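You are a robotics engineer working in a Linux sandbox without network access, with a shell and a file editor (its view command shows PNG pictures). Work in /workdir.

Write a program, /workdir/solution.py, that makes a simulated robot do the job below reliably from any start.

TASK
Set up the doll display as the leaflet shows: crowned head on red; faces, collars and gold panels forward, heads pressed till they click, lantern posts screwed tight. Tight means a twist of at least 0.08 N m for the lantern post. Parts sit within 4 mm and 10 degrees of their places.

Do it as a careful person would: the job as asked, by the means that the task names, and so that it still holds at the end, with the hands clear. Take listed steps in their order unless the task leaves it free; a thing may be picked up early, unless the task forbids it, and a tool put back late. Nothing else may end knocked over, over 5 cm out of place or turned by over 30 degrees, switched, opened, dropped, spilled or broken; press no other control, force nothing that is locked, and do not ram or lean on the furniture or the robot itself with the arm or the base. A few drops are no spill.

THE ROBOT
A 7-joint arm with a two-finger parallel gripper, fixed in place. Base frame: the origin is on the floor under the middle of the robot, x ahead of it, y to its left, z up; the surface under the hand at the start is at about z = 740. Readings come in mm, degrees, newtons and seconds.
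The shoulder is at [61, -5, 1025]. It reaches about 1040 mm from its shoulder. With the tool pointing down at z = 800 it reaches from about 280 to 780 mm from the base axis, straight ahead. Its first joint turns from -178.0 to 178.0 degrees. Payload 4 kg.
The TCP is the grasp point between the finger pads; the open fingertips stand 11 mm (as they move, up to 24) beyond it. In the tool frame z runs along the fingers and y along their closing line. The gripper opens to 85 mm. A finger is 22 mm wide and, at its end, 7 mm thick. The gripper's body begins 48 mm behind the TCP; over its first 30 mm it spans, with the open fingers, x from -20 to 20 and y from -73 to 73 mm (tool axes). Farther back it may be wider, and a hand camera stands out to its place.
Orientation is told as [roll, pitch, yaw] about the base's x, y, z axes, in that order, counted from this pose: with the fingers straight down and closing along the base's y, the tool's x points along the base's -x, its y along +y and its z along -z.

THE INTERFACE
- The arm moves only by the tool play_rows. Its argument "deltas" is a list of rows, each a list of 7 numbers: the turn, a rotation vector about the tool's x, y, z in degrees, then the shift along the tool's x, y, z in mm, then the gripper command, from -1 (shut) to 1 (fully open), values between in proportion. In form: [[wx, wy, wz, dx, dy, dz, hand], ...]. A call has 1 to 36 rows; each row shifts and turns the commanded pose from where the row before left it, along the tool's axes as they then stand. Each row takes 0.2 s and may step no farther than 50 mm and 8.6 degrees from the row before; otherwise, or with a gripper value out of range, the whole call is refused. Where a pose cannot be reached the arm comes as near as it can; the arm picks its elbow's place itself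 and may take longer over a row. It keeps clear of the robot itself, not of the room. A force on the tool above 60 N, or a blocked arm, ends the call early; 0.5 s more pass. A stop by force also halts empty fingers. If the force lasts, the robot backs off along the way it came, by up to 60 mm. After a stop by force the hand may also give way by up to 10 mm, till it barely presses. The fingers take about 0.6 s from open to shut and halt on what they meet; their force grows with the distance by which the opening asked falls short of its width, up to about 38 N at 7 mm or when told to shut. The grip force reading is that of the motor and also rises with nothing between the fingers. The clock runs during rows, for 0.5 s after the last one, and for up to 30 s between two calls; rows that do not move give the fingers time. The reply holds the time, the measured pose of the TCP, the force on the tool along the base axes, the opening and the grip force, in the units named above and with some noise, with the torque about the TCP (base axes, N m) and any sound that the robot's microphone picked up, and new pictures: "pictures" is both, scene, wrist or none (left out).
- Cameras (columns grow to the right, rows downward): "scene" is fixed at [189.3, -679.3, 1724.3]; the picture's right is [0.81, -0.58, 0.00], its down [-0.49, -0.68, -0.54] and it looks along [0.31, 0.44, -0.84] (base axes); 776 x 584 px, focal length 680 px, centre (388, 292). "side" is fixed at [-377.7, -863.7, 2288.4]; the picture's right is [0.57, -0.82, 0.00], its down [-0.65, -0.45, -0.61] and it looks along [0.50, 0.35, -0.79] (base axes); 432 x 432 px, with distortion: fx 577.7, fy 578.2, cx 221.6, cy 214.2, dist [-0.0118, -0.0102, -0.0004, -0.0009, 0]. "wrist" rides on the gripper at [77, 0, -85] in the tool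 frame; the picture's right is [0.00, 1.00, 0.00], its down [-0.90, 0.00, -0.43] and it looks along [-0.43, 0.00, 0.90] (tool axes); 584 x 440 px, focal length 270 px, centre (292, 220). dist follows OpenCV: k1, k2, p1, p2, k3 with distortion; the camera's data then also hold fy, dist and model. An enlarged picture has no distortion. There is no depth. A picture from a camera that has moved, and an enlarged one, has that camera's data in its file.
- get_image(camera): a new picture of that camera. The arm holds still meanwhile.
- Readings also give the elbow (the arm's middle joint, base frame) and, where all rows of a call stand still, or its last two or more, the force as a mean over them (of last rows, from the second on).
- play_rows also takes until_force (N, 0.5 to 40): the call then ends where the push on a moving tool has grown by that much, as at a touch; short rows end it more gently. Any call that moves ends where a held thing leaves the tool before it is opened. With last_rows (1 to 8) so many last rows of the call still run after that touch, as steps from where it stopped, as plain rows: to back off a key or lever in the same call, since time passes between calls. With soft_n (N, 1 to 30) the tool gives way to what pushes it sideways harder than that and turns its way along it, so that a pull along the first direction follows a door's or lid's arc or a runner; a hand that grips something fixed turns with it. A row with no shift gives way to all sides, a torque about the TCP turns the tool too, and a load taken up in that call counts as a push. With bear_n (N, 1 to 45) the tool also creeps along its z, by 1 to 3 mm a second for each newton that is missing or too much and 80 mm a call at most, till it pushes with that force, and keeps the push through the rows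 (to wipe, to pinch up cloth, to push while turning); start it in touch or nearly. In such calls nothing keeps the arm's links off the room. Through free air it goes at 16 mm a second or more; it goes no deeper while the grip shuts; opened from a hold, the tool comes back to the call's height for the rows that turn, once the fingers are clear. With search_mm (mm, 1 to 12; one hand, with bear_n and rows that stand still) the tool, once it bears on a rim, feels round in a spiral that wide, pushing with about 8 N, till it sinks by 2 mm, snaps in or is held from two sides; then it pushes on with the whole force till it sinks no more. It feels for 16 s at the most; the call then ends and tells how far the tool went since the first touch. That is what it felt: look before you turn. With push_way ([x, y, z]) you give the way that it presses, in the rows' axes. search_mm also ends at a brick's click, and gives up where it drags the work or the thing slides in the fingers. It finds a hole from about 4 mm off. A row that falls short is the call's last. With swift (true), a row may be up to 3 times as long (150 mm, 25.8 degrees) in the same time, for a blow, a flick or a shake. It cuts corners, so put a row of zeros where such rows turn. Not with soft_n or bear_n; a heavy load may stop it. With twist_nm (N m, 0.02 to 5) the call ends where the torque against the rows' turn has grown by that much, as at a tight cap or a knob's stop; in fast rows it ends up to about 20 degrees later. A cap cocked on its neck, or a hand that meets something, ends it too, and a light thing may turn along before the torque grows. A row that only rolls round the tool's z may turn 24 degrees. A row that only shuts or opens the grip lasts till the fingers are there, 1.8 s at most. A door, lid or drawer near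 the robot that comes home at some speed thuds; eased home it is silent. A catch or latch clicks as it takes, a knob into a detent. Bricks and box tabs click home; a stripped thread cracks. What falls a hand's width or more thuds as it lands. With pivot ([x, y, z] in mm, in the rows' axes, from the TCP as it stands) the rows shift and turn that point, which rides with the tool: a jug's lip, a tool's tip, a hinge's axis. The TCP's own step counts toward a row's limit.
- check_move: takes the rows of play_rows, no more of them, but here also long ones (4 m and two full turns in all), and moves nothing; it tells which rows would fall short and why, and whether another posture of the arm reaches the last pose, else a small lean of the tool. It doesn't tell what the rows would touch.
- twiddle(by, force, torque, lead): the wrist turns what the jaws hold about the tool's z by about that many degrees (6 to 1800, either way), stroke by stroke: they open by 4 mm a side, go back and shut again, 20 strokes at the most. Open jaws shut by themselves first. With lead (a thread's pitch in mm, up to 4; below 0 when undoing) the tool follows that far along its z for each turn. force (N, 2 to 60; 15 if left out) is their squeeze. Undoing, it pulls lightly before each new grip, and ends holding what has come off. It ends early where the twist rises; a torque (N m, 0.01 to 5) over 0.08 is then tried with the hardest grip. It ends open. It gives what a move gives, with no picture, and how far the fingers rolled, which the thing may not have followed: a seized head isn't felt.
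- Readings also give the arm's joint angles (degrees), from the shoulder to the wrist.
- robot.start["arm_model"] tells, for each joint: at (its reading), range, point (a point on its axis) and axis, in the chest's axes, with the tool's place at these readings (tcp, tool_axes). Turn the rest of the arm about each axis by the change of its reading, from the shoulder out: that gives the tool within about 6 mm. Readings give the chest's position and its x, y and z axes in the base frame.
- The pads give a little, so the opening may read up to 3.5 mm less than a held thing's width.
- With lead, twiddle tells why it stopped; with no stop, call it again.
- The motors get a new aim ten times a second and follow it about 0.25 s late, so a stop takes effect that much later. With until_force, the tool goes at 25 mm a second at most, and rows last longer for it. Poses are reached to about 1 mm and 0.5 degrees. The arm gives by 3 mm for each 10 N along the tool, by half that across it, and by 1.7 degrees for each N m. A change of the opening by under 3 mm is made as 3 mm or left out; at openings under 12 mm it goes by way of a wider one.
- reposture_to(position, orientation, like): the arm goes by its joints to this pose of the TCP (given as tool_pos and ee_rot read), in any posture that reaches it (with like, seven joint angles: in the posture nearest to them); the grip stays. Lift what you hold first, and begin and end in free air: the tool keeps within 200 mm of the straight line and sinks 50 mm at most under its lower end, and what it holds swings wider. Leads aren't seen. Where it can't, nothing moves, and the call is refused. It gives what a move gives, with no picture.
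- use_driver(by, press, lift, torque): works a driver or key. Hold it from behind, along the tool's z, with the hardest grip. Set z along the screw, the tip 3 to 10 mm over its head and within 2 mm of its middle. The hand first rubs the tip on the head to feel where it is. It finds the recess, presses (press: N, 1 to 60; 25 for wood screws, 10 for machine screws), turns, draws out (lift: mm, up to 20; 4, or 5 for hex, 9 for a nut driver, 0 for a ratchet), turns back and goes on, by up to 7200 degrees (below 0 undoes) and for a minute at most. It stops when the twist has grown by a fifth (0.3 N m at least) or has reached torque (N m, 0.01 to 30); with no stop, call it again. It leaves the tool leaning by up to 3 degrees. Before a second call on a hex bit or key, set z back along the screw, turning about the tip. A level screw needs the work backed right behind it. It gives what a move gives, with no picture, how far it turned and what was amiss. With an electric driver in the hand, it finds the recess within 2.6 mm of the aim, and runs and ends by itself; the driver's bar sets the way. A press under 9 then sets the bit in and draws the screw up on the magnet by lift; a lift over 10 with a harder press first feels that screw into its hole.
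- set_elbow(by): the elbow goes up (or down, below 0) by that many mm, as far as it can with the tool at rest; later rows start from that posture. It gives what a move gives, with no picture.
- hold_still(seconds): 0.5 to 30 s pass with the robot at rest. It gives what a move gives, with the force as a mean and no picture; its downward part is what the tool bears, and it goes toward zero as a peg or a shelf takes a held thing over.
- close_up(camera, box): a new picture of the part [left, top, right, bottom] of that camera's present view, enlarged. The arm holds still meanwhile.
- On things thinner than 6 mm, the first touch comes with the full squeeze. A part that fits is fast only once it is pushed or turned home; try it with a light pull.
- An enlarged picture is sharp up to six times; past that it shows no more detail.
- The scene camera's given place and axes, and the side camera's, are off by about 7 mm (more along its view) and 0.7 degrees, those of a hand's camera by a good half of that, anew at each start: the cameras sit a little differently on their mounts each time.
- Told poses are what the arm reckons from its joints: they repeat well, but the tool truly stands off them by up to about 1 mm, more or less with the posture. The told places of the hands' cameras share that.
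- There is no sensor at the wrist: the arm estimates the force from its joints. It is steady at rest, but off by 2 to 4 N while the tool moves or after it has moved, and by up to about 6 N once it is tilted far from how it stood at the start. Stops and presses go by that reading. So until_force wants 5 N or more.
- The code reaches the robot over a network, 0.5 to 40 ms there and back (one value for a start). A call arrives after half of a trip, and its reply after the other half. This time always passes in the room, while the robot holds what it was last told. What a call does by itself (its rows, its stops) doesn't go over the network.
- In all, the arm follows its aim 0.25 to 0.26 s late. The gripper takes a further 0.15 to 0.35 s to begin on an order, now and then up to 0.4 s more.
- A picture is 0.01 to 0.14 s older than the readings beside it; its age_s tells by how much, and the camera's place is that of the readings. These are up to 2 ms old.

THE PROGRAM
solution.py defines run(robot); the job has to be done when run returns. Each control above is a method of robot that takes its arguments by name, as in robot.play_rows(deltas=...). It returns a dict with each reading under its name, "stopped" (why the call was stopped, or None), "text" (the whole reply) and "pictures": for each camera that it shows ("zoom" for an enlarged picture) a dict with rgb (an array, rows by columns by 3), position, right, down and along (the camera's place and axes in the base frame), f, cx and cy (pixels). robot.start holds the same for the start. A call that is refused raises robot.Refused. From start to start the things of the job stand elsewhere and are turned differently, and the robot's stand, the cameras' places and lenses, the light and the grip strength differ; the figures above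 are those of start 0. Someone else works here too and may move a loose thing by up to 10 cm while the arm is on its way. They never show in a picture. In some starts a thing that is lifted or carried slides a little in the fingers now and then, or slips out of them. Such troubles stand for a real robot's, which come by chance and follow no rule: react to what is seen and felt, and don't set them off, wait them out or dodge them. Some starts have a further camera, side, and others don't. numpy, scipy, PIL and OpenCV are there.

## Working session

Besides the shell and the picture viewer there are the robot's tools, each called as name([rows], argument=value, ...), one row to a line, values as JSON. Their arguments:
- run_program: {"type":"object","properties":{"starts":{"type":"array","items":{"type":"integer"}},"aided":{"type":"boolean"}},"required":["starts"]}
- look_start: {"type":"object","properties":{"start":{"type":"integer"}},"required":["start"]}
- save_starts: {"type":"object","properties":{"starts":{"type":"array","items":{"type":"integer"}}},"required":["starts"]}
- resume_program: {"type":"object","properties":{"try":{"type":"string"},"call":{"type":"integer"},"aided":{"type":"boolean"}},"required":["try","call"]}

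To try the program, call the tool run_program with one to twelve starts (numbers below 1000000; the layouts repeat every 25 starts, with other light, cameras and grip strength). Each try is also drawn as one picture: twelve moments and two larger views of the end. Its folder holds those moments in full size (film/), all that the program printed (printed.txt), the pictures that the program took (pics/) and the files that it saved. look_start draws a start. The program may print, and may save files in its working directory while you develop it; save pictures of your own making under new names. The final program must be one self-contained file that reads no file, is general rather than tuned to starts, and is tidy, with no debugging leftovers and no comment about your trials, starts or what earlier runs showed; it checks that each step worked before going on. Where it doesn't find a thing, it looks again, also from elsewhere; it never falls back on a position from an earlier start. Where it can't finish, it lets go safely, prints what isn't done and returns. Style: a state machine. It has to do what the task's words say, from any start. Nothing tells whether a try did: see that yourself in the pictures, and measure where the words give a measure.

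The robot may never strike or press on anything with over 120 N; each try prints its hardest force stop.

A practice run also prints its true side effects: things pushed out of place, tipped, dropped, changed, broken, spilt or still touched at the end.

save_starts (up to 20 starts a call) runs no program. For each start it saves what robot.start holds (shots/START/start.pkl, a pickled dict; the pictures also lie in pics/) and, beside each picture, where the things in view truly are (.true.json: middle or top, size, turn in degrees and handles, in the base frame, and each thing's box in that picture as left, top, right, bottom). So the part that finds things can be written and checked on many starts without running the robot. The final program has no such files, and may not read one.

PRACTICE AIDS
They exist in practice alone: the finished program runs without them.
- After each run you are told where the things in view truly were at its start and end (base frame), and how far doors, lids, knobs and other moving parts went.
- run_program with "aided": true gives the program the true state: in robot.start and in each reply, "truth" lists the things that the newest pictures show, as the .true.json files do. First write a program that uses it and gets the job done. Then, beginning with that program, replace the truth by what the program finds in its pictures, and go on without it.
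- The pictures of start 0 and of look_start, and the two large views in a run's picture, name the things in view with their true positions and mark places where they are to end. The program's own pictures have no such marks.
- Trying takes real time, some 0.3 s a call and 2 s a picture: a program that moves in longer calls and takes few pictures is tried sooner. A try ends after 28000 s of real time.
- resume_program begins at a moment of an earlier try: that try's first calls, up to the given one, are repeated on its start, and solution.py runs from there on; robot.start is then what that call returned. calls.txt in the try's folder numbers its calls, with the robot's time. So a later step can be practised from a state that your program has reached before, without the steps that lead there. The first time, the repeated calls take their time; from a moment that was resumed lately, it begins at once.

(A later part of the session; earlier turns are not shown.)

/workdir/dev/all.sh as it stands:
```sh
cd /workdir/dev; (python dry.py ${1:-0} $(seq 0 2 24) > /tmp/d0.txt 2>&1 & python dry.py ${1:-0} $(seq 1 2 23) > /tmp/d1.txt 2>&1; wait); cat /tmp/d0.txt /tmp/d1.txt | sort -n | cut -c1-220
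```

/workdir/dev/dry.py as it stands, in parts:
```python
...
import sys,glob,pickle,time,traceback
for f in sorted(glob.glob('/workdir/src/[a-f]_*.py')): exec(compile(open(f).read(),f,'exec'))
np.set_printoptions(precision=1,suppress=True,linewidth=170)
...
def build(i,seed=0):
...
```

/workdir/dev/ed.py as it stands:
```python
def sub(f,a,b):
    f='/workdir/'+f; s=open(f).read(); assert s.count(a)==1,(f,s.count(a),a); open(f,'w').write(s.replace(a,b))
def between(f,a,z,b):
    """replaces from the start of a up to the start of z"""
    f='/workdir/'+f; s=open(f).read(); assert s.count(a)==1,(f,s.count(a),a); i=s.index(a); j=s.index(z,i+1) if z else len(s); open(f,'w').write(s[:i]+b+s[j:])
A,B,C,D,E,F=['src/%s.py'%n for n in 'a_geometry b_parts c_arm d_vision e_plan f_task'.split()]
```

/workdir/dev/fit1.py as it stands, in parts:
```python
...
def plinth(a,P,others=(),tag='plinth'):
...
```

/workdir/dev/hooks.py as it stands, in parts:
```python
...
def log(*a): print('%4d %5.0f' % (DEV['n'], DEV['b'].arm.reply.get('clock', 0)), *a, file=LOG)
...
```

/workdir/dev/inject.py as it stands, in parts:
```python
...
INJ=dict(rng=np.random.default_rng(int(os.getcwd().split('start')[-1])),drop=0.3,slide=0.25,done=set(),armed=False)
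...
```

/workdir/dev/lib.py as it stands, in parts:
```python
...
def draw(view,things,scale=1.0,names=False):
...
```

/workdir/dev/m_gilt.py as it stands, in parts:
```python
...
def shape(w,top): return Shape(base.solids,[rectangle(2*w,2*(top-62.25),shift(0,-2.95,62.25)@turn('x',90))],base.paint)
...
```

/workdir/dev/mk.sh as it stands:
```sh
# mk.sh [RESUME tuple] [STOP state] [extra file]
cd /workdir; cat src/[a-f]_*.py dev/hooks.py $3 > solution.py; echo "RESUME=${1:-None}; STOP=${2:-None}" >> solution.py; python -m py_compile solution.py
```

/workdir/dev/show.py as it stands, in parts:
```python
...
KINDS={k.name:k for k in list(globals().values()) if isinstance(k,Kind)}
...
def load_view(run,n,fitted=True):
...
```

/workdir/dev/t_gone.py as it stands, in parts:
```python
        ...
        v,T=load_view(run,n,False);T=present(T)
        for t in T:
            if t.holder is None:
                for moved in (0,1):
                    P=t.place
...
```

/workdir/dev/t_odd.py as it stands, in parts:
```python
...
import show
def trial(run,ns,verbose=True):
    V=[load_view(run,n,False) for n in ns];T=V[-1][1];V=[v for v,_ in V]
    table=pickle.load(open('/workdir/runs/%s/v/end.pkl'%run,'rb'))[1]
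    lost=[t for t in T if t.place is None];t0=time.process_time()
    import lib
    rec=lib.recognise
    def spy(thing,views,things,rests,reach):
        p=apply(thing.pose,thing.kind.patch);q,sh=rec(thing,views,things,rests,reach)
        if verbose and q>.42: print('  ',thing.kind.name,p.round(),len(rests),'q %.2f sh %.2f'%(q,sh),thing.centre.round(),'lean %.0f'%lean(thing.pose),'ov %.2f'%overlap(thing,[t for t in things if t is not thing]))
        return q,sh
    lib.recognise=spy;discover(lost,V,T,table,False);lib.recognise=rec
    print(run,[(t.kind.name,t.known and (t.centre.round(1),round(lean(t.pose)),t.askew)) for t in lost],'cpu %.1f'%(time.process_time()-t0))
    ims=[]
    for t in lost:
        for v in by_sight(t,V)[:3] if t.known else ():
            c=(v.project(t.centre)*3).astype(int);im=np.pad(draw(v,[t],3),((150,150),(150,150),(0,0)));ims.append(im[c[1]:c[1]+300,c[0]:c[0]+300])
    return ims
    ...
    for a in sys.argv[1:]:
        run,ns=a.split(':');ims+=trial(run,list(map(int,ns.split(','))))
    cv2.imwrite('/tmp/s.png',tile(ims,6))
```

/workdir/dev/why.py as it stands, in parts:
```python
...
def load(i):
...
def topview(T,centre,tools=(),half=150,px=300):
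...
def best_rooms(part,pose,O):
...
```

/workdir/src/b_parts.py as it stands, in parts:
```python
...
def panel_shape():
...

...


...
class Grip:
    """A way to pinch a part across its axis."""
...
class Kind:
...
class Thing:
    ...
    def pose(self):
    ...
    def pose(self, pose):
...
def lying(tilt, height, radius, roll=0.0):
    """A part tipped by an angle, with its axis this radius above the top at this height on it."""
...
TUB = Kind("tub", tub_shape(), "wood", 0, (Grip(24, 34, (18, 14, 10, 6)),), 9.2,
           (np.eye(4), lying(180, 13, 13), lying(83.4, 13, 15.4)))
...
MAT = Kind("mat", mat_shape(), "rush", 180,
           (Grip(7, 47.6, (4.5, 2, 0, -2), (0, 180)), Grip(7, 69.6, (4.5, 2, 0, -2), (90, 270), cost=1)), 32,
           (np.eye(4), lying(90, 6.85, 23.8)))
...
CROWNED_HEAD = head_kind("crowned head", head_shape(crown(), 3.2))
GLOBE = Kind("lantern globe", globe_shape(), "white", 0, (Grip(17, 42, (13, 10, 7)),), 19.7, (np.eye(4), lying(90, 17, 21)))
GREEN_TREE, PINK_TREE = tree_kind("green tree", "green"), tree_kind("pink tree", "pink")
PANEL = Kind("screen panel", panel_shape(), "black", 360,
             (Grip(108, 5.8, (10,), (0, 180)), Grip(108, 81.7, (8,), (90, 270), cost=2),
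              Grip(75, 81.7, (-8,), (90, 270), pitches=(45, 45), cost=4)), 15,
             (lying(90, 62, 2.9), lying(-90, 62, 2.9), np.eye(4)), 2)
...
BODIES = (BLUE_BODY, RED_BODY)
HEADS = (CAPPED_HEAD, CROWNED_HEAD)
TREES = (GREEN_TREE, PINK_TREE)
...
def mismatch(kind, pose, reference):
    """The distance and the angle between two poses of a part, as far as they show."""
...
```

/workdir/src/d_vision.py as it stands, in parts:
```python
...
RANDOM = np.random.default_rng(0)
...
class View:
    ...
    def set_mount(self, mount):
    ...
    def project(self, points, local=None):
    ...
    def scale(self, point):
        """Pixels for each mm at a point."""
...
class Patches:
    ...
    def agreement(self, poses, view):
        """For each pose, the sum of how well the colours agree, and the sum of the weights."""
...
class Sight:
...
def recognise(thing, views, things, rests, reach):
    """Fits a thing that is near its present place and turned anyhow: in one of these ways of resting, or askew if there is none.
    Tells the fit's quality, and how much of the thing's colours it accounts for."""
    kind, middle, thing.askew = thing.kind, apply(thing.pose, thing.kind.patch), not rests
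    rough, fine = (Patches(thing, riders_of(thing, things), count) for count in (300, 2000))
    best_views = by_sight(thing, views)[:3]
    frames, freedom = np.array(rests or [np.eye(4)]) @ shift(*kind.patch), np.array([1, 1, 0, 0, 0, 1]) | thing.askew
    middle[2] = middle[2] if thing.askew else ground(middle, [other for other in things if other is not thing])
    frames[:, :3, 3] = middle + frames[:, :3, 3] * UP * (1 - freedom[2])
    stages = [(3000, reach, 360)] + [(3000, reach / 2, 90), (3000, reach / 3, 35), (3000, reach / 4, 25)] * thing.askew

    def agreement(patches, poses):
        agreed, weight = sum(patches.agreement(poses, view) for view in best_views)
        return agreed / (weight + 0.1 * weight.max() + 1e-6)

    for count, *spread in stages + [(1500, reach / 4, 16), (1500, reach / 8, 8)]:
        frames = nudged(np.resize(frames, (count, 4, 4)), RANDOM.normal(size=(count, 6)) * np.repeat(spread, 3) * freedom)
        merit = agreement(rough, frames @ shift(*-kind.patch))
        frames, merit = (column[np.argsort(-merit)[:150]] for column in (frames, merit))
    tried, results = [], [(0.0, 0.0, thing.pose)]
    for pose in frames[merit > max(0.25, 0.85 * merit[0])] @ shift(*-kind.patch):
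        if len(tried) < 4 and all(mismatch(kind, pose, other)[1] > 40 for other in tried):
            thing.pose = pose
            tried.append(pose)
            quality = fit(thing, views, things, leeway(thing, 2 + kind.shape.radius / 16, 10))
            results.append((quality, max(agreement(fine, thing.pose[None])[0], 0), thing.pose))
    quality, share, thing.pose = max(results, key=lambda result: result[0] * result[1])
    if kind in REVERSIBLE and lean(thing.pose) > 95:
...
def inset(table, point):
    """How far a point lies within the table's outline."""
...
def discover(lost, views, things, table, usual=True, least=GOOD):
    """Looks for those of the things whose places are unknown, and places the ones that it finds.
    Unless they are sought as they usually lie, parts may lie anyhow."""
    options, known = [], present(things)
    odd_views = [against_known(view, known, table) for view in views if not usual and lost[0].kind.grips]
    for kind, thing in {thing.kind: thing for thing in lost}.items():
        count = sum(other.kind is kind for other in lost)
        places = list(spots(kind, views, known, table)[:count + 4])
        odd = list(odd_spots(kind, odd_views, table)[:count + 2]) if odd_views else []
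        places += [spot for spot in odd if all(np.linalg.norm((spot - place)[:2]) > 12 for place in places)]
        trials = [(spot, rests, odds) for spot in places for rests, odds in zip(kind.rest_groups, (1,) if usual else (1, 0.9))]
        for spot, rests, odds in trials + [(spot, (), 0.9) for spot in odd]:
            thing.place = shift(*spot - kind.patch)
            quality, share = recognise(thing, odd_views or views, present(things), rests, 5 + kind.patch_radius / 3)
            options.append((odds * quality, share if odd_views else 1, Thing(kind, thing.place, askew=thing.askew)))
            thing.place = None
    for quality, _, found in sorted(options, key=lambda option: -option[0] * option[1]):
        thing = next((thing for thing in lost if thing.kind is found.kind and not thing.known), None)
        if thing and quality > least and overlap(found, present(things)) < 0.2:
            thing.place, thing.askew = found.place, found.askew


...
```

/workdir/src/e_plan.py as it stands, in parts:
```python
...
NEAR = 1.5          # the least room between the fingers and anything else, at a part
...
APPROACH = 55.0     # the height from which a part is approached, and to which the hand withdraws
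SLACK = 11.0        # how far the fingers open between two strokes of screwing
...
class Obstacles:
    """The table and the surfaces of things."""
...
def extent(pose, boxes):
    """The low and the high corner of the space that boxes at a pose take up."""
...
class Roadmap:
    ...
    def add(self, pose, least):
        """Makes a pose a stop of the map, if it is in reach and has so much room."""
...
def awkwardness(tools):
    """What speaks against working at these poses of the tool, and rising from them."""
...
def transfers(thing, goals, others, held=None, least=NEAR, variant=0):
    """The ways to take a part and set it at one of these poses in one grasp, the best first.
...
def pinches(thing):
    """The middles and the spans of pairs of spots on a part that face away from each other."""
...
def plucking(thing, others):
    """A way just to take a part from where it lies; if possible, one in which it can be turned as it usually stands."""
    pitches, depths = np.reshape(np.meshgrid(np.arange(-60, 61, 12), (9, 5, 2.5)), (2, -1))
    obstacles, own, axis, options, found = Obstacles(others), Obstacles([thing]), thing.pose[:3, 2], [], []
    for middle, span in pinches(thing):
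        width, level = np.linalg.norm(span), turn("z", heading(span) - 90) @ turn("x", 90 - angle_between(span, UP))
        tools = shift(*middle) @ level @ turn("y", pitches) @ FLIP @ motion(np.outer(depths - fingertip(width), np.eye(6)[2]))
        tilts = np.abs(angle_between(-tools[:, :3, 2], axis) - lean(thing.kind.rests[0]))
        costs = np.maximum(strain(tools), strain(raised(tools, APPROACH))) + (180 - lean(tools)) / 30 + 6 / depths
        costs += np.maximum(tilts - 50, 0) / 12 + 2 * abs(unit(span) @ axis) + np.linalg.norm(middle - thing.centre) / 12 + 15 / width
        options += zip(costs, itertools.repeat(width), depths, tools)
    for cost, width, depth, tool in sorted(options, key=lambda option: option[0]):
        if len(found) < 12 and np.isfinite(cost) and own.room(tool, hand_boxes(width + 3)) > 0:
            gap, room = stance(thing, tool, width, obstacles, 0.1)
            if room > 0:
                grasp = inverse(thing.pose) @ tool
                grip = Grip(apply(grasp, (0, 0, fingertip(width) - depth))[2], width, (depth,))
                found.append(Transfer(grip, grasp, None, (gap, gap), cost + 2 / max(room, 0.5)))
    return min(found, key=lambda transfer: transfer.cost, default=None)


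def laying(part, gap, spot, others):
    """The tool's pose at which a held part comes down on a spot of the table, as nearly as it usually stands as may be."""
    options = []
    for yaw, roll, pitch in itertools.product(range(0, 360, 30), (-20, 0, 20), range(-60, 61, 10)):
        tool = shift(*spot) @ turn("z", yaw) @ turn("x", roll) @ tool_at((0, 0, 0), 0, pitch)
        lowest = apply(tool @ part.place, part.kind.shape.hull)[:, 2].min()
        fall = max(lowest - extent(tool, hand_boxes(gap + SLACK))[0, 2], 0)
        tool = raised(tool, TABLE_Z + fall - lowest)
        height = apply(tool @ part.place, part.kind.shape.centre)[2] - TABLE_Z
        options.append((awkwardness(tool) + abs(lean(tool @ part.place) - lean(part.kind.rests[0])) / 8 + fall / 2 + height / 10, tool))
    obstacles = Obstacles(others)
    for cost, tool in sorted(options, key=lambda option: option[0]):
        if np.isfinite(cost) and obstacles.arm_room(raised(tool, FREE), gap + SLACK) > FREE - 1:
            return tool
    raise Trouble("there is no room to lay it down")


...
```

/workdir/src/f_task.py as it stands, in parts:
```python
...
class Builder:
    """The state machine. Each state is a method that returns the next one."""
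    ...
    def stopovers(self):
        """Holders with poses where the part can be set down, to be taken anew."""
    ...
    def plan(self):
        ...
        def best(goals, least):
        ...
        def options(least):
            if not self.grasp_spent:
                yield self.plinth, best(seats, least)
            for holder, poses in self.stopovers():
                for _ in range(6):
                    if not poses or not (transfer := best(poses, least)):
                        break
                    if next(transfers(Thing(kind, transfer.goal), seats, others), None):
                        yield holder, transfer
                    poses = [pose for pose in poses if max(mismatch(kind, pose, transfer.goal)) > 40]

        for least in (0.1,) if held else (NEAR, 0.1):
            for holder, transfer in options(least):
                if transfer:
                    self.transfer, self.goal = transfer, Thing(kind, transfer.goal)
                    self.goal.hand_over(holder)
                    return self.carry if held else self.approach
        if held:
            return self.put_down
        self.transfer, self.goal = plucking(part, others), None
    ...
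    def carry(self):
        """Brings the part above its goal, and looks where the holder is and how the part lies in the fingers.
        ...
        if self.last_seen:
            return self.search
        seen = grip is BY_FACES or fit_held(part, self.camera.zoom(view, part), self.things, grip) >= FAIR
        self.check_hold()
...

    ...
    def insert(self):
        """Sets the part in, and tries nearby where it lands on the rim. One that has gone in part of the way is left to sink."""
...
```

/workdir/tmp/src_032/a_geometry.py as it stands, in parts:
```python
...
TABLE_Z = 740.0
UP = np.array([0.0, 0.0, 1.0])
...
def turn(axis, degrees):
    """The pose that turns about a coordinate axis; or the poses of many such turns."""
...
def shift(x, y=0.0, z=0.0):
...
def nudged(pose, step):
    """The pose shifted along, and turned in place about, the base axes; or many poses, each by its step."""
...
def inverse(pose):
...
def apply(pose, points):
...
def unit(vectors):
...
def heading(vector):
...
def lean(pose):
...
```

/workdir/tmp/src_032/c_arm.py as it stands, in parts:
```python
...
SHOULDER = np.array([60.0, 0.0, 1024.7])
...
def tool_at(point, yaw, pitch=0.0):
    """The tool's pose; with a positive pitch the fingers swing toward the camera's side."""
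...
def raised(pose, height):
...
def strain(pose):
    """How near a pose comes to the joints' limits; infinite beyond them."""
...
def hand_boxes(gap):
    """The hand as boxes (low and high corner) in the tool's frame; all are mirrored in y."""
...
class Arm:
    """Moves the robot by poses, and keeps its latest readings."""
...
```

```bash
cd /workdir; cat > /tmp/e.py <<'E'
import sys;sys.path.insert(0,'dev')
from ed import *
sub(D,'(1,) if usual else (1, 0.9))','(1,) if usual else (1, 0.95))')
sub('dev/t_odd.py',"def trial(run,ns,verbose=True):","def trial(run,ns,verbose=True,name=None):")
sub('dev/t_odd.py',"    lost=[t for t in T if t.place is None]","    for t in T:\n        if t.kind.name==name: t.place=t.holder=None\n    lost=[t for t in T if t.place is None]")
sub('dev/t_odd.py',"run,ns=a.split(':');ims+=trial(run,list(map(int,ns.split(','))))","run,ns,*nm=a.split(':');ims+=trial(run,list(map(int,ns.split(','))),True,nm[0].replace('_',' ') if nm else None)")
sub('dev/t_odd.py',"c=(v.project(t.centre)*3).astype(int);im=np.pad(draw(v,[t],3),","k=float(np.clip(90/t.kind.shape.radius/v.scale(t.centre),.3,3));c=(v.project(t.centre)*k).astype(int);im=np.pad(draw(v,[t],k),")
E
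python /tmp/e.py; cd dev; python t_odd.py 032_start300:571,575,578:pink_tree 032_start300:613,617,620:pink_tree 032_start300:642,646,649:pink_tree 032_start300:404,407:capped_head
```

```text
   pink tree [ 492. -100.  819.] 1 q 0.51 sh 0.53 [ 497. -106.  799.] lean 0 ov 0.07
   pink tree [ 496. -104.  806.] 0 q 0.76 sh 0.65 [502. -98. 796.] lean 25 ov 0.09
032_start300 [('pink tree', (array([502.5, -98.5, 795.9]), 25, True))] cpu 3.7
   pink tree [ 496. -104.  819.] 1 q 0.62 sh 0.61 [ 497. -107.  799.] lean 0 ov 0.07
   pink tree [ 496. -100.  806.] 0 q 0.83 sh 0.75 [490. -99. 800.] lean 50 ov 0.00
032_start300 [('pink tree', (array([489.6, -98.9, 799.6]), 50, True))] cpu 2.6
   pink tree [ 496. -104.  819.] 1 q 0.61 sh 0.60 [ 497. -106.  799.] lean 0 ov 0.07
   pink tree [ 492. -104.  810.] 0 q 0.83 sh 0.74 [489. -99. 800.] lean 51 ov 0.00
032_start300 [('pink tree', (array([489.3, -98.6, 800.1]), 51, True))] cpu 2.7
   capped head [536.  36. 784.] 8 q 0.43 sh 0.39 [538.  36. 780.] lean 73 ov 0.00
   capped head [536.  36. 784.] 16 q 0.58 sh 0.47 [538.  36. 780.] lean 68 ov 0.00
   capped head [536.  32. 778.] 0 q 0.59 sh 0.48 [538.  36. 780.] lean 68 ov 0.00
032_start300 [('capped head', (array([538.1,  35.8, 780.1]), 68, False))] cpu 2.7
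```

View /tmp/s.png

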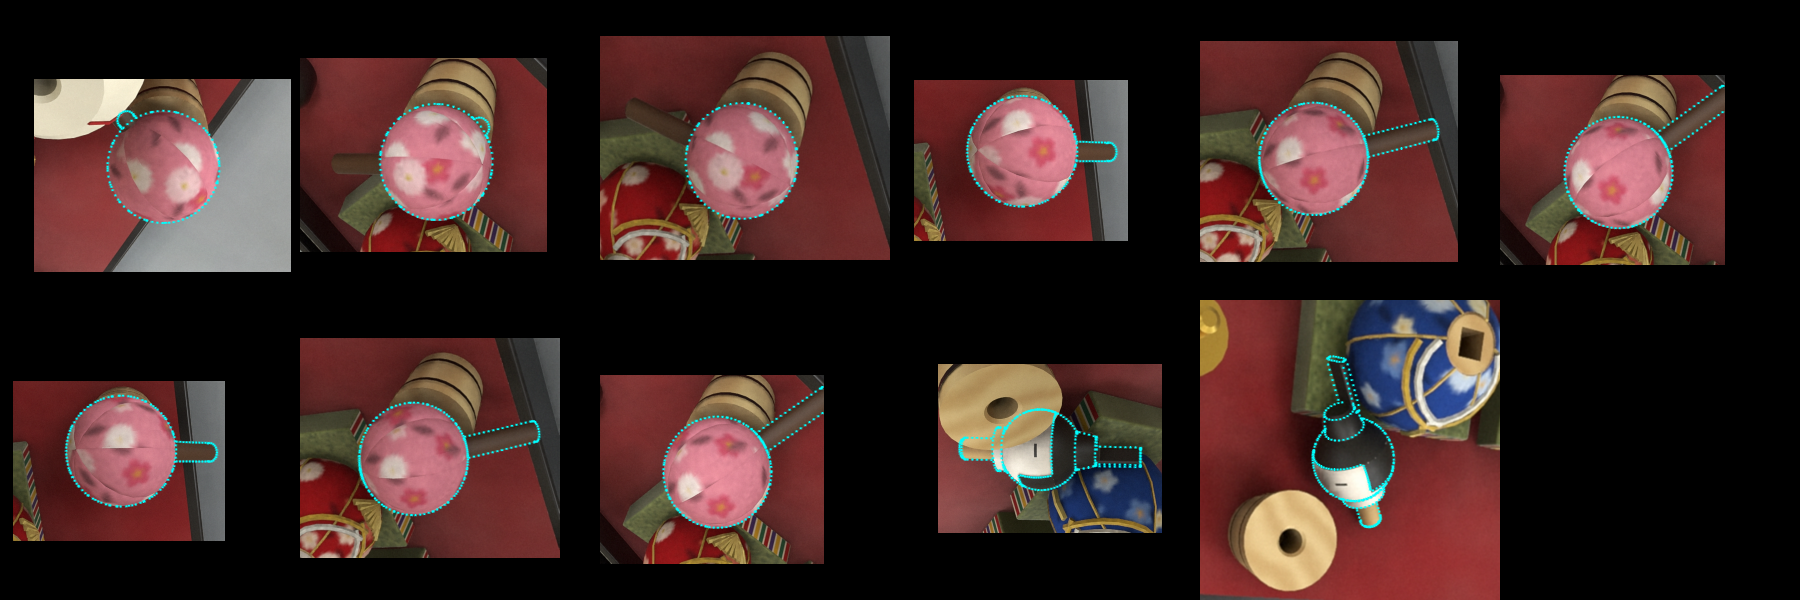

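```bash
cd /workdir; cat > /tmp/e.py <<'E'
import sys;sys.path.insert(0,'dev')
from ed import *
sub(D,'''    stages = [(3000, reach, 360)] + [(3000, reach / 2, 90), (3000, reach / 3, 35), (3000, reach / 4, 25)] * thing.askew
''','''    stages = [(1, 360)] + [(0.5, 35), (0.3, 25), (0.1, 10), (0.03, 360), (0.03, 360)] * thing.askew + [(0.25, 16), (0.12, 8)]
''')
between(D,'    for count, *spread in stages','    tried, results','''    for stage, (share, angle) in enumerate(stages):
        steps = RANDOM.normal(size=(3000 if angle > 20 else 1500, 6)) * np.repeat((share * reach, angle), 3) * freedom
        steps[:150] *= stage == 0
        frames = nudged(np.resize(frames, (len(steps), 4, 4)), steps)
        merit = agreement(rough, frames @ shift(*-kind.patch))
        frames, merit = (column[np.argsort(-merit)[:150]] for column in (frames, merit))
''')
E
python /tmp/e.py; cd dev; python t_odd.py 032_start300:571,575,578:pink_tree 032_start300:613,617,620:pink_tree 032_start300:584,586,588  032_start315:341,343,345 032_start307:376,378,380 032_start315:393,396,399; cat ../tmp/searches.txt | head -30
```

```text
   pink tree [ 492. -100.  819.] 1 q 0.50 sh 0.54 [ 497. -106.  799.] lean 0 ov 0.07
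   pink tree [ 496. -104.  806.] 0 q 0.76 sh 0.63 [ 512. -110.  805.] lean 74 ov 0.00
   pink tree [460. -36. 754.] 0 q 0.47 sh 0.71 [452. -17. 726.] lean 61 ov 1.00
032_start300 [('pink tree', (array([ 512.2, -110.3,  805.3]), 74, True))] cpu 3.7
   pink tree [ 496. -104.  819.] 1 q 0.61 sh 0.61 [ 497. -107.  799.] lean 0 ov 0.07
   pink tree [ 496. -100.  806.] 0 q 0.83 sh 0.74 [490. -99. 800.] lean 50 ov 0.00
032_start300 [('pink tree', (array([489.6, -98.9, 799.6]), 50, True))] cpu 2.7
   pink tree [ 496. -104.  819.] 1 q 0.77 sh 0.68 [ 499. -105.  799.] lean 0 ov 0.07
   pink tree [ 496. -104.  810.] 0 q 0.83 sh 0.71 [ 503. -106.  795.] lean 12 ov 0.10
032_start300 [('pink tree', (array([ 502.8, -105.6,  795.1]), 12, True))] cpu 3.7
   blue body [560.  96. 767.] 1 q 0.49 sh 0.55 [550. 117. 762.] lean 0 ov 0.00
   blue body [556. 104. 754.] 0 q 0.61 sh 0.78 [551. 116. 751.] lean 134 ov 0.01
032_start315 [('blue body', (array([551.3, 115.9, 751.2]), 134, True))] cpu 3.8
   blue body [616. 168. 782.] 0 q 0.76 sh 0.75 [622. 160. 797.] lean 16 ov 0.00
032_start307 [('blue body', (array([622.4, 160.1, 796.8]), 16, True))] cpu 3.9
   red body [704.   0. 791.] 1 q 0.66 sh 0.80 [737. -11. 786.] lean 0 ov 0.60
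   red body [636.  80. 762.] 0 q 0.85 sh 1.08 [638.  69. 764.] lean 100 ov 0.00
   red body [712.  -4. 786.] 0 q 0.50 sh 0.77 [738. -16. 776.] lean 41 ov 0.72
032_start315 [('red body', (array([637.7,  68.6, 764.3]), 100, True))] cpu 4.9
025_start27:78
025_start27:84,86,88,90,92,94,96,98,100,102,104,106
025_start44:81
025_start44:91
025_start48:501
028_start32:38
028_start34:87
028_start34:275
028_start45:193
028_start47:173
028_start49:35,37,39,41,43,45,47,49,51,53,55,57
028_start65:206
030_start102:48
030_start105:324
030_start106:337
030_start108:37,39,41,43,45,47,49,51,53,55,57,59
030_start108:80,82,84,86,88,90,92,94,96,98,100,102
030_start112:40
030_start114:410
031_start111:389
031_start115:83
031_start115:407,410,412,414,416,418,420,422,424,426,428,430,432,434,436
031_start117:260,262,264,267,269,271,273,275,277,279,281,283,285,287,289
031_start119:41
031_start120:50
```

```bash
cd /workdir; cat > dev/t_survey.py <<'E'
"""t_survey.py RUN.. : redo the survey's finding of parts on recorded views, compare with the poses that the run later confirmed"""
import os;os.environ['OMP_NUM_THREADS']=os.environ['OPENBLAS_NUM_THREADS']='1'
from show import *
for run in sys.argv[1:]:
    d='/workdir/runs/%s/v/'%run;fs=sorted(os.listdir(d));first=min(int(f[5:9]) for f in fs if f.startswith('state'))
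    S=pickle.load(open(d+'state%04d.pkl'%first,'rb'));V=[load_view(run,int(f[:4]),False)[0] for f in fs if f[:4].isdigit() and int(f[:4])<=min(first,36)]
    for v in V: v.set_mount(S['mount'])
    old=[Thing(KINDS[k],p) for k,p,h in S['world']];T=[Thing(t.kind) for t in old];T[0].place=old[0].place
    for t,o,(k,p,h) in zip(T,old,S['world']):
        if h is not None: t.holder,t.place,o.holder=T[h],p,old[h]
    t0=time.process_time();rank=lambda t:1 if not t.kind.grips else 2+(t.kind.colour=='black')
    for _ in range(2):
        for o,g in itertools.groupby(sorted([t for t in T if t.place is None],key=rank),key=rank): discover(list(g),V,T,S['table'],True)
    bad=[]
    for t in T:
        if t.holder: continue
        if not t.known: bad.append('lost '+t.kind.name);continue
        m=min((mismatch(t.kind,t.pose,o.pose) for o in old if o.kind is t.kind and o.known),default=(99,99))
        if m[0]>3 or m[1]>20: bad.append('%s %.0f/%.0f'%(t.kind.name,*m))
    print(run,'cpu %.0f'%(time.process_time()-t0),bad,flush=True)
E
cd dev; (python t_survey.py 030_start10{0,1,2,3,4,5} & python t_survey.py 031_start1{07,09,11,15,16,17}; wait); python t_odd.py 032_start300:571,575,578:pink_tree 031_start115:407,410,412,414,416,418,420,422,424,426,428,430,432,434,436 031_start117:260,262,264,267,269,271,273,275,277,279,281,283,285,287,289 030_start105:324 | grep cpu
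```

```text
031_start107 cpu 13 []
030_start100 cpu 14 []
031_start109 cpu 12 []
030_start101 cpu 12 []
031_start111 cpu 11 []
030_start102 cpu 13 []
031_start115 cpu 11 []
030_start103 cpu 12 []
031_start116 cpu 13 []
030_start104 cpu 13 []
031_start117 cpu 12 []
030_start105 cpu 13 []
032_start300 [('pink tree', (array([ 512.2, -110.3,  805.3]), 74, True))] cpu 3.4
031_start115 [('crowned head', (array([732.4, -45.2, 790.5]), 104, True))] cpu 8.3
031_start117 [('mat', (array([509.7, -34.8, 766.6]), 32, True))] cpu 5.6
030_start105 [('capped head', (array([ 390.2, -440.2,  754.3]), 97, False))] cpu 1.9
```

```bash
cd /workdir; cat > dev/t_tumble.py <<'E'
from dry import *
def settle_pose(kind,pose):
    L=lean(pose);c=apply(pose,kind.shape.centre)
    to={'tub':0 if L<45 else 83.4 if L<125 else 180}.get(kind.name,0 if L<42 else 125 if L<165 else 180) if kind is not PANEL else 90
    ax=unit(np.cross(UP,pose[:3,2])+1e-6);P=nudged(pose,[0,0,0,*(ax*(to-L))])
    P=shift(*c-apply(P,kind.shape.centre))@P;return raised(P,TABLE_Z-apply(P,kind.shape.hull)[:,2].min())
def search(self):
    for t,s in self.last_seen.items(): t.place=settle_pose(t.kind,s.pose);self.notes.append('(%d->%d)'%(lean(s.pose),lean(t.place)))
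    self.last_seen.clear();return self.choose
Builder.search=search;Builder.inspect=lambda s:None
cases={'panel':(16,90),'panel0':(14,90),'body':(7,125),'body180':(6,180),'tub':(1,180)}
for name in sys.argv[1].split(','):
  for i in map(int,sys.argv[2:]):
    b=build(i);k,L=cases[name];rng=np.random.default_rng(i);t0=time.process_time()
    for j in b.jobs[:k+1]:
        j.part=next(p for p in b.parts if p.kind is j.kind and p not in [o.part for o in b.jobs])
        if j is not b.jobs[k]: j.part.holder,j.part.place,j.done,j.placed=b.plinth,j.seat,True,True
    for j in b.jobs[k+1:]: j.done=True
    p=b.jobs[k].part;others=[t for t in b.things if t is not p];tree=KDTree(Obstacles(others).points[:,:2]);p.holder=None
    for _ in range(500):
        P=shift(*(b.plinth.pose[:3,3]+np.r_[rng.uniform(-260,260,2),0]))@turn('z',rng.uniform(0,360))@turn('x',L)@turn('z',rng.choice([0,180]) if p.kind is PANEL else rng.uniform(0,360))
        p.place=raised(P,TABLE_Z-apply(P,p.kind.shape.hull)[:,2].min())
        if tree.query(Obstacles([p]).points[:,:2])[0].min()>12 and inset(b.table,p.centre)>40 and 300<np.linalg.norm((p.centre-SHOULDER)[:2])<780: break
    r=np.linalg.norm((p.centre-SHOULDER)[:2]);import builtins;pr=builtins.print;builtins.print=lambda *a,**k:None
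    b.run();builtins.print=pr;notes=[n if (c:=b.notes.count(n))==1 else '%s x%d'%(n,c) for n in dict.fromkeys(b.notes)]
    print(name,i,'ok' if b.jobs[k].done else 'FAIL','r %d cpu %d'%(r,time.process_time()-t0),'least',b.arm.robot.least[0],'|','; '.join(notes)[:200],flush=True)
E
cd dev; (timeout 500 python t_tumble.py panel,tub 0 1 2 3 4 5 6 7 8 9 > /tmp/a.txt 2>&1 & timeout 500 python t_tumble.py body,body180 0 1 2 3 4 5 6 7 8 9 > /tmp/b.txt 2>&1; wait); cat /tmp/a.txt /tmp/b.txt
```

```text
panel 0 ok r 336 cpu 0 least 0.8 | lean 5w; park panel rack; lean 5
panel 1 FAIL r 305 cpu 2 least 35.0 | !plan screen panel: there is no room to grasp it x10; (90->90) x9
panel 2 ok r 390 cpu 0 least 0.8 | lean 8w; park panel rack; lean 5
panel 3 FAIL r 767 cpu 2 least 35.0 | !plan screen panel: there is no room to grasp it x10; (90->90) x9
panel 4 FAIL r 768 cpu 1 least 35.0 | !plan screen panel: there is no room to grasp it x10; (90->90) x9
panel 5 FAIL r 719 cpu 6 least 1.0 | pluck x13; put_down x13; (90->90) x9; (89->90) x3; (90->89)
panel 6 FAIL r 489 cpu 7 least 1.0 | pluck x13; put_down x13; (90->90) x13
panel 7 FAIL r 367 cpu 6 least 1.0 | pluck x13; put_down x13; (89->90) x9; (90->90) x3; (90->89)
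panel 8 FAIL r 699 cpu 6 least 1.0 | pluck x13; put_down x13; (90->90) x8; (89->90) x5
panel 9 FAIL r 346 cpu 7 least 1.0 | pluck x13; put_down x13; (90->90) x7; (89->90) x6
tub 0 ok r 689 cpu 1 least 1.0 | pluck; put_down; (80->83)
tub 1 ok r 635 cpu 1 least 1.0 | pluck; put_down; (92->83)
tub 2 ok r 640 cpu 1 least 1.0 | pluck; put_down; (84->83)
tub 3 ok r 371 cpu 1 least 1.0 | pluck; put_down; (84->83)
tub 4 ok r 751 cpu 1 least 1.0 | pluck; put_down; (104->83)
tub 5 ok r 701 cpu 1 least 1.0 | pluck; put_down; (80->83)
tub 6 ok r 727 cpu 1 least 1.0 | pluck; put_down; (92->83)
tub 7 ok r 442 cpu 1 least 1.0 | pluck; put_down; (84->83)
tub 8 ok r 647 cpu 1 least 1.0 | pluck; put_down; (72->83)
tub 9 ok r 684 cpu 1 least 1.0 | pluck; put_down; (92->83)
body 0 ok r 683 cpu 12 least 1.0 | pluck x11; put_down x11; (51->124) x4; (49->124) x3; (61->124) x3; (40->0)
body 1 ok r 354 cpu 1 least 1.0 | pluck; put_down; (31->0)
body 2 ok r 655 cpu 1 least 1.0 | pluck x2; put_down x2; (44->124); (37->0)
body 3 ok r 388 cpu 1 least 1.0 | pluck; put_down; (40->0)
body 4 ok r 739 cpu 1 least 1.0 | pluck; put_down; (29->0)
body 5 ok r 706 cpu 3 least 1.0 | pluck x3; put_down x3; (42->124); (48->124); (39->0)
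body 6 ok r 733 cpu 2 least 1.0 | pluck x2; put_down x2; (75->124); (21->0)
body 7 ok r 429 cpu 1 least 1.0 | pluck; put_down; (18->0)
body 8 ok r 661 cpu 3 least 1.0 | pluck x3; put_down x3; (43->124); (51->124); (39->0)
body 9 ok r 530 cpu 1 least 1.0 | pluck; put_down; (40->0)
body180 0 ok r 689 cpu 2 least 1.0 | pluck x2; put_down x2; (70->124); (30->0)
body180 1 ok r 635 cpu 2 least 1.0 | pluck x2; put_down x2; (70->124); (39->0)
body180 2 ok r 640 cpu 1 least 1.0 | pluck; put_down; (84->124)
body180 3 ok r 498 cpu 2 least 1.0 | pluck x2; put_down x2; (72->124); (18->0)
body180 4 ok r 751 cpu 2 least 1.0 | pluck x2; put_down x2; (104->124); (17->0)
body180 5 ok r 701 cpu 2 least 1.0 | pluck x2; put_down x2; (70->124); (39->0)
body180 6 ok r 727 cpu 2 least 1.0 | pluck x2; put_down x2; (82->124); (29->0)
body180 7 ok r 442 cpu 2 least 1.0 | pluck x2; put_down x2; (84->124); (25->0)
body180 8 ok r 647 cpu 3 least 1.0 | pluck x3; put_down x3; (72->124); (51->124); (39->0)
body180 9 ok r 684 cpu 1 least 1.0 | pluck; put_down; (91->124)
```

```bash
cd /workdir; cat > /tmp/e.py <<'E'
import sys;sys.path.insert(0,'dev')
from ed import *
between(B,'PANEL = Kind(','BY_FACES','''# A panel that lies flat is caught by its edges with no more than a corner of each finger.
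PANEL = Kind("screen panel", panel_shape(), "black", 360,
             (Grip(108, 5.8, (10,), (0, 180)), Grip(108, 81.7, (8,), (90, 270), cost=2),
              *[Grip(75, 81.7, (depth,), (90, 270), (pitch, pitch), cost=6)
                for pitch, depth in ((45, -8), (60, -3.9), (75, -0.8), (90, 2), (105, -0.8), (120, -3.9))]), 15,
             (lying(90, 62, 2.9), lying(-90, 62, 2.9), np.eye(4)), 2)

''')
sub(E,'np.maximum(tilts - 50, 0) / 12','np.maximum(tilts - 50, 0) / 6')
between(E,'''    """The tool's pose at which a held part comes down''','    obstacles = Obstacles(others)\n    for cost, tool','''    """The tool's pose at which a held part comes down on a spot of the table, as nearly as it usually stands as may be.
    If it falls over, its top should not point away from the robot."""
    options = []
    for yaw, roll, pitch in itertools.product(range(0, 360, 30), (-20, 0, 20), range(-63, 64, 7)):
        tool = shift(*spot) @ turn("z", yaw) @ turn("x", roll) @ tool_at((0, 0, 0), 0, pitch)
        pose = tool @ part.place
        lowest = apply(pose, part.kind.shape.hull)[:, 2].min()
        fall = max(lowest - extent(tool, hand_boxes(gap + SLACK))[0, 2], 0)
        tool = raised(tool, TABLE_Z + fall - lowest)
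        cost = abs(lean(pose) - lean(part.kind.rests[0])) / 5 + fall / 2 + (apply(pose, part.kind.shape.centre)[2] - lowest) / 10
        options.append((awkwardness(tool) + cost + 3 * max(pose[:2, 2] @ unit((spot - SHOULDER)[:2]), 0), tool))
''')
between(F,'            for holder, poses in self.stopovers():','        for least in (0.1,)','''            onward = list(seats)
            for holder, poses in self.stopovers():
                untried = poses
                for _ in range(6):
                    if not untried or not (transfer := best(untried, least)):
                        break
                    if next(transfers(Thing(kind, transfer.goal), onward, others, least=NEAR if onward[len(seats):] == [] else least), None):
                        yield holder, transfer
                    untried = [pose for pose in untried if max(mismatch(kind, pose, transfer.goal)) > 40]
                onward += [pose for pose in poses if kind is PANEL and lean(pose) < 5]

''')
sub(F,'least=NEAR if onward[len(seats):] == [] else least','least=least if kind is PANEL else NEAR')
E
python /tmp/e.py; cd dev; (timeout 500 python t_tumble.py panel,panel0 0 1 2 3 4 5 6 7 8 9 > /tmp/a.txt 2>&1 & timeout 500 python t_tumble.py body,body180 0 1 2 3 4 5 6 7 8 9 > /tmp/b.txt 2>&1; wait); cat /tmp/a.txt /tmp/b.txt
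```

```text
panel 0 ok r 336 cpu 0 least 0.8 | lean 5w; park panel rack; lean 5
panel 1 ok r 305 cpu 1 least -1.1 | park panel 90; lean 8w; park panel rack; lean 5
panel 2 ok r 390 cpu 0 least 0.8 | lean 8w; park panel rack; lean 4
panel 3 ok r 767 cpu 1 least 0.6 | park panel 90; park panel 0; lean 5
panel 4 FAIL r 768 cpu 1 least 35.0 | !plan screen panel: there is no room to grasp it x10; (90->90) x9
panel 5 ok r 719 cpu 0 least -1.2 | park panel 90; lean 8w; park panel rack; lean 5
panel 6 ok r 489 cpu 0 least 0.8 | park panel 90; lean 8w; park panel rack; lean 5
panel 7 ok r 367 cpu 0 least 0.8 | lean 8w; park panel rack; lean 5
panel 8 ok r 699 cpu 0 least 0.8 | park panel 90; park panel 0; lean 5
panel 9 ok r 346 cpu 1 least 0.4 | park panel 90; lean 8w; park panel rack; lean 5
panel0 0 ok r 336 cpu 0 least 0.8 | lean 5w; park panel rack; lean 5
panel0 1 ok r 305 cpu 0 least -1.6 | park panel 90; lean 8w; park panel rack; lean 5
panel0 2 ok r 390 cpu 0 least 0.8 | lean 8w
panel0 3 ok r 767 cpu 0 least -1.2 | park panel 90; park panel 0; lean 5
panel0 4 FAIL r 768 cpu 1 least 35.0 | !plan screen panel: there is no room to grasp it x10; (90->90) x9
panel0 5 ok r 719 cpu 0 least -1.3 | park panel 90; lean 8w; park panel rack; lean 5
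panel0 6 ok r 489 cpu 0 least 0.1 | park panel 90; lean 8w; park panel rack; lean 5
panel0 7 ok r 367 cpu 0 least 0.8 | lean 8w; park panel rack; lean 5
panel0 8 ok r 699 cpu 0 least -0.9 | park panel 90; park panel 0; lean 5
panel0 9 ok r 346 cpu 1 least -1.0 | park panel 90; lean 8w; park panel rack; lean 5
body 0 ok r 683 cpu 3 least 1.0 | pluck x2; put_down x2; (46->124); (25->0)
body 1 ok r 354 cpu 1 least 1.0 | pluck; put_down; (30->0)
body 2 ok r 655 cpu 1 least 0.9 | pluck; put_down; (41->0)
body 3 ok r 388 cpu 1 least 1.0 | pluck; put_down; (22->0)
body 4 ok r 739 cpu 1 least 1.0 | pluck; put_down; (35->0)
body 5 ok r 706 cpu 2 least 0.6 | pluck x2; put_down x2; (47->124); (29->0)
body 6 ok r 733 cpu 3 least 1.0 | pluck x2; put_down x2; (45->124); (15->0)
body 7 ok r 429 cpu 1 least 1.0 | pluck; put_down; (23->0)
body 8 ok r 661 cpu 4 least 0.9 | pluck x3; put_down x3; (44->124); (52->124); (23->0)
body 9 ok r 530 cpu 1 least 1.0 | pluck; put_down; (26->0)
body180 0 ok r 689 cpu 3 least 1.0 | pluck x2; put_down x2; (71->124); (27->0)
body180 1 ok r 635 cpu 2 least 1.0 | pluck x2; put_down x2; (71->124); (39->0)
body180 2 ok r 640 cpu 1 least 1.0 | pluck; put_down; (72->124)
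body180 3 ok r 498 cpu 2 least 1.0 | pluck x2; put_down x2; (71->124); (20->0)
body180 4 ok r 751 cpu 2 least 1.0 | pluck x2; put_down x2; (83->124); (23->0)
body180 5 ok r 701 cpu 2 least 1.0 | pluck x2; put_down x2; (71->124); (27->0)
body180 6 ok r 727 cpu 2 least 1.0 | pluck x2; put_down x2; (83->124); (23->0)
body180 7 ok r 442 cpu 2 least 1.0 | pluck x2; put_down x2; (72->124); (23->0)
body180 8 ok r 647 cpu 3 least 1.0 | pluck x2; put_down x2; (71->124); (24->0)
body180 9 ok r 684 cpu 2 least 1.0 | pluck x2; put_down x2; (71->124); (23->0)
```

```bash
cd /workdir; cat > dev/inject2.py <<'E'
# ======== injected drops on a part of the job (practice only)
START=int(os.getcwd().split('start')[-1]);INJ=dict(rng=np.random.default_rng(START),done=set())
GROUPS=[([PANEL],[PANEL]),([MAT,*BODIES,*HEADS],[*BODIES,*HEADS]),([TUB,*TREES],[TUB,*TREES])]
DO,DROP=GROUPS[START//25%3]
_choose=Builder.choose
def choose(self): self.jobs=[j for j in self.jobs if j.kind in DO];return _choose(self)
Builder.choose=choose
_follow=Arm.follow
def follow(self,path,*a,**k):
    b=DEV['b'];rng=INJ['rng'];fr=sys._getframe(1)
    if fr.f_code.co_name=='travel' and fr.f_back.f_code.co_name=='carry' and b.job not in INJ['done']:
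        INJ['done'].add(b.job)
        if b.job.kind in DROP and rng.random()<0.8:
            n=int(len(path)*rng.uniform(0,.95))
            _follow(self,path[:n]);self.opening=min(self.gap+10,85);log('  INJECT drop',b.job.kind.name,b.job.part.centre,'in plinth',apply(inverse(b.plinth.pose),b.job.part.centre))
            _follow(self,path[n:n+2],rest=3);self.opening=0;path=path[n+2:];k['rest']=5
    return _follow(self,path,*a,**k)
Arm.follow=follow
E
bash dev/all.sh 0 | cut -c1-150; bash dev/mk.sh None None dev/inject2.py
```

```text
0 ok sim 583 cpu 7 least 2.8 screw lantern post | park  post 91; lean 5 x2; lean 4 front 42@-32 42@34 41@1 47@0 41@0 43@-54
1 ok sim 524 cpu 4 least 1.3 press crowned head | lean 5 x3 front 42@-21 42@-29 47@0 41@0 43@0 43@-42
2 ok sim 601 cpu 8 least 1.2 release green tree | park  head 90; lean 5 x3 front 41@3 41@7 40@2 41@0 36@0 40@17
3 ok sim 565 cpu 5 least 2.1 grip lantern post | lean 5 x3 front 42@-31 42@34 41@1 47@0 41@0 43@-53
4 FAIL sim 405 cpu 7 least 2.0 grip lantern post | park  post 91; !plan crowned head: there is no room to grasp it front 41@-22
5 ok sim 537 cpu 5 least 2.7 grip lantern post | lean 5 x3 front 42@-24 41@-8 47@-2 41@-4 43@-3 43@-46
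6 ok sim 615 cpu 6 least 1.9 grip blue body | park  post 91; lean 5 x2; lean 4 front 40@7 40@-4 40@2 40@2 41@0 40@8
7 ok sim 623 cpu 9 least 2.0 release green tree | park  post 91; park  head block x2; lean 5w; lean 5 x2 front 40@5 40@1 41@-3 43@-2 41@-1 40@2
8 ok sim 553 cpu 6 least 0.6 press capped head | lean 5 x3 front 42@32 42@23 47@1 41@3 43@2 43@45
9 ok sim 539 cpu 6 least 3.0 grip capped head | park  post 91; park  head block; lean 5w; lean 5 x2 front 41@-1 41@-4 43@1 40@-2 40@-1 41@-3
10 ok sim 559 cpu 7 least 1.9 grip capped head | park  head 90; lean 5 x3 front 42@-19 41@-2 47@0 41@0 43@1 43@-40
11 ok sim 589 cpu 10 least 2.4 insert lantern post | park  post 91; park  head 90; lean 5 x3 front 42@-36 42@30 41@-2 47@0 41@-2 43@53
12 ok sim 607 cpu 7 least 3.1 press crowned head | park  post 91; park  head 90; lean 5 x3 front 41@-32 42@35 41@1 47@0 41@2 41@-36
13 ok sim 544 cpu 5 least 2.4 grip lantern post | lean 5 x3 front 41@-35 42@32 41@0 47@0 41@-1 41@37
14 ok sim 659 cpu 7 least -0.1 insert mat | park mat 0; park  head block; lean 5 x3 front 40@20 40@9 40@-4 40@3 41@14 40@21
15 ok sim 596 cpu 5 least 2.7 grip lantern post | lean 5w; lean 5 x2 front 40@0 40@-3 39@0 43@3 41@2 40@-1
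16 ok sim 555 cpu 7 least 3.0 grip lantern post | park  head 90; lean 5 x3 front 42@-31 42@35 41@2 47@0 41@1 43@-53
17 ok sim 545 cpu 5 least 2.9 grip lantern post | lean 4; lean 5 x2 front 41@-22 42@-29 47@0 41@-1 43@0 41@-26
18 ok sim 506 cpu 6 least 2.1 grip lantern post | lean 5w; lean 5; lean 4 front 41@36 41@28 41@-4 41@5 43@3 41@31
19 ok sim 658 cpu 10 least 1.7 grip capped head | park  post 91; park  head 90; lean 5 x3 front 40@3 40@0 48@0 43@0 42@0 40@2
20 ok sim 594 cpu 10 least 2.3 grip lantern post | park  post 91 x2; lean 5 x3 front 41@36 41@27 48@-1 48@1 43@4 41@32
21 ok sim 620 cpu 8 least 1.6 grip capped head | park  post 91; lean 5 x3 front 41@-3 40@1 36@0 40@-2 40@-3 40@3
22 ok sim 613 cpu 8 least 2.1 grip lantern post | park  post 91; park  head 90; lean 5 x3 front 41@-31 41@36 41@2 47@0 41@2 41@-35
23 ok sim 565 cpu 6 least 2.1 grip lantern post | park  post 91; lean 5w; lean 5 x2 front 42@-26 42@-34 48@2 48@-1 43@-4 43@-48
24 ok sim 695 cpu 9 least 1.2 grip crowned head | park  head 90; lean 5 x2; lean 4 front 40@78 40@-79 16@-9 12@0 16@9 40@94
```

```bash
cd /workdir/dev; cat why.py | head -30; V=1 python dry.py 0 4 2>&1 | tail -8; cat > /tmp/t.py <<'E'
import sys;sys.path.insert(0,'/workdir/dev')
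from dry import *
D,_=pickle.load(open('/workdir/tmp/fail4.pkl','rb'))
for k,p in D['world']:
    if p is not None and 'head' in k or 'tree' in k or 'globe' in k: print(k,p[:3,3],round(lean(p)),round(heading(p[:3,2])))
E
python /tmp/t.py
```

```text
from dry import *
LUT=cv2.applyColorMap(np.arange(256,dtype=np.uint8)[None],cv2.COLORMAP_TURBO)[0].tolist()
def load(i):
    D,state=pickle.load(open('/workdir/tmp/fail%d.pkl'%i,'rb'));T=[Thing(KINDS[k],p) for k,p in D['world']];part=T[D['part']]
    return D,state,T,part,[t for t in T if t is not part]
def topview(T,centre,tools=(),half=150,px=300):
    im=np.full((px,px,3),150,np.uint8);s=px/2/half;P=[]
    for t in T:
        p,_,_,m=t.kind.shape.surface(2.0 if t.kind.shape.radius<100 else 4.0);P.append(np.c_[apply(t.pose,p),[hash(x)%7 for x in m]])
    P=np.vstack(P);P=P[np.argsort(P[:,2])];to=lambda p:(np.array([-(p[...,1]-centre[1]),-(p[...,0]-centre[0])]).T*s+px/2).astype(np.int32)
    for q,p in zip(to(P),P):
        if 0<=q.min() and q.max()<px: cv2.circle(im,tuple(q),2,LUT[int(np.clip((p[2]-740)*2,0,255))],-1)
    for tool,gap in tools:
        for lo,hi in hand_boxes(gap):
            for sd in (1,-1):
                C=np.array(list(itertools.product(*zip(lo,hi))))*[1,sd,1];cv2.polylines(im,[cv2.convexHull(to(apply(tool,C)))],True,(255,255,255),1)
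    cv2.arrowedLine(im,(25,25),tuple((25+(to(SHOULDER)-px/2)/np.linalg.norm(to(SHOULDER)-px/2)*22).astype(int)),(0,0,0),2);return im
def best_rooms(part,pose,O):
    grips,tools,costs=grasps(part.kind,pose);ok=np.isfinite(awkwardness(pose@tools));out=[]
    for g,G in list(zip(grips[ok],tools[ok]))[::max(1,ok.sum()//400)]:
        for d in g.depths:
            T=pose@G@shift(0,0,d-g.depths[0]);gap,room=stance(Thing(part.kind,pose),T,g.width,O,-25);out.append((room,gap,d,T))
    return sorted(out,key=lambda o:-o[0])
if __name__=='__main__':
    from show import tile
    ims=[]
    for a in sys.argv[1:]:
        seed,i=map(int,a.split(':'));b=build(i,seed);P=print;import dry;dry.print=lambda *a,**k:None;dry.MOST_TROUBLES=3;b.run()
        D,state,T,part,others=load(i);O=Obstacles(others);seat=T[0].pose@D['seat']
        if state=='plan':
crowned head: 'NoneType' object has no attribute 'scale'
crowned head: 'NoneType' object has no attribute 'scale'
crowned head: 'NoneType' object has no attribute 'scale'
crowned head: 'NoneType' object has no attribute 'scale'
crowned head: 'NoneType' object has no attribute 'scale'
crowned head: 'NoneType' object has no attribute 'scale'
Not done: crowned head, lantern globe, lantern globe, green tree, pink tree, screen panel, screen panel, screen panel
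4 FAIL sim 404 cpu 8 least 2.0 grip lantern post | park  post 91; !plan crowned head: there is no room to grasp it front 41@-22
capped head [613.4 164.5 820.9] 0 0
lantern globe [ 763. -141.  740.] 0 0
lantern globe [417. -18. 740.] 0 0
green tree [768.   2. 740.] 0 0
pink tree [754. 216. 740.] 0 0
```

```bash
cd /workdir/dev; sed "s#/workdir/src/#/workdir/tmp/src_032/#" dry.py > /tmp/dry_old.py; V=1 python /tmp/dry_old.py 0 4 2>&1 | grep 'head\|ok'; cat > /tmp/t.py <<'E'
import sys;sys.path.insert(0,'/workdir/dev')
from why import *
b=build(4);h=[p for p in b.parts if p.kind is CROWNED_HEAD][0];print(h.pose.round(2))
others=[t for t in b.things if t is not h and (not t.kind.grips or t.kind in (GLOBE,*TREES,PANEL))]
R=best_rooms(h,h.pose,Obstacles(others))
for r,g,d,T in R[:5]: print(round(r,1),g,d,round(180-lean(T)),T[2,1].round(2),strain(T),strain(raised(T,APPROACH)))
print(len(pinches(h)),plucking(h,others))
cv2.imwrite('/tmp/s.png',topview(others+[h],h.centre,[(R[0][3],R[0][1])],100,600))
E
python /tmp/t.py
```

```text
capped head plinth [45, 45] cost 6.0 (51.4, 51.4)
crowned head: there is no room to grasp it
crowned head: there is no room to grasp it
crowned head: there is no room to grasp it
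crowned head: there is no room to grasp it
crowned head: there is no room to grasp it
crowned head: there is no room to grasp it
crowned head: there is no room to grasp it
crowned head: there is no room to grasp it
crowned head: there is no room to grasp it
crowned head: there is no room to grasp it
Not done: crowned head, lantern globe, lantern globe, green tree, pink tree, screen panel, screen panel, screen panel
4 FAIL sim 350 cpu 29 least 2.0 grip lantern post | park  post 91; !plan crowned head: there is no room to grasp it x10 front 41@-22
[[ -0.   -0.5   0.9 626.5]
 [  0.1   0.8   0.5 278.5]
 [ -1.    0.1   0.  754.6]
 [  0.    0.    0.    1. ]]
-3.7 51.4 3 27 0.12 1.188960907328229 0.5141365615886199
-3.7 51.4 3 27 -0.12 1.2311273617689744 0.6453223445865828
-3.7 51.4 3 20 0.12 0.3790598890477754 0.1665351851172199
-3.7 36.4 3 13 0.23 2.0887189371161834 1.8500769499486092
-3.7 36.4 3 13 -0.23 0.0019081845626721505 0.0009925471790712312
700 None
```

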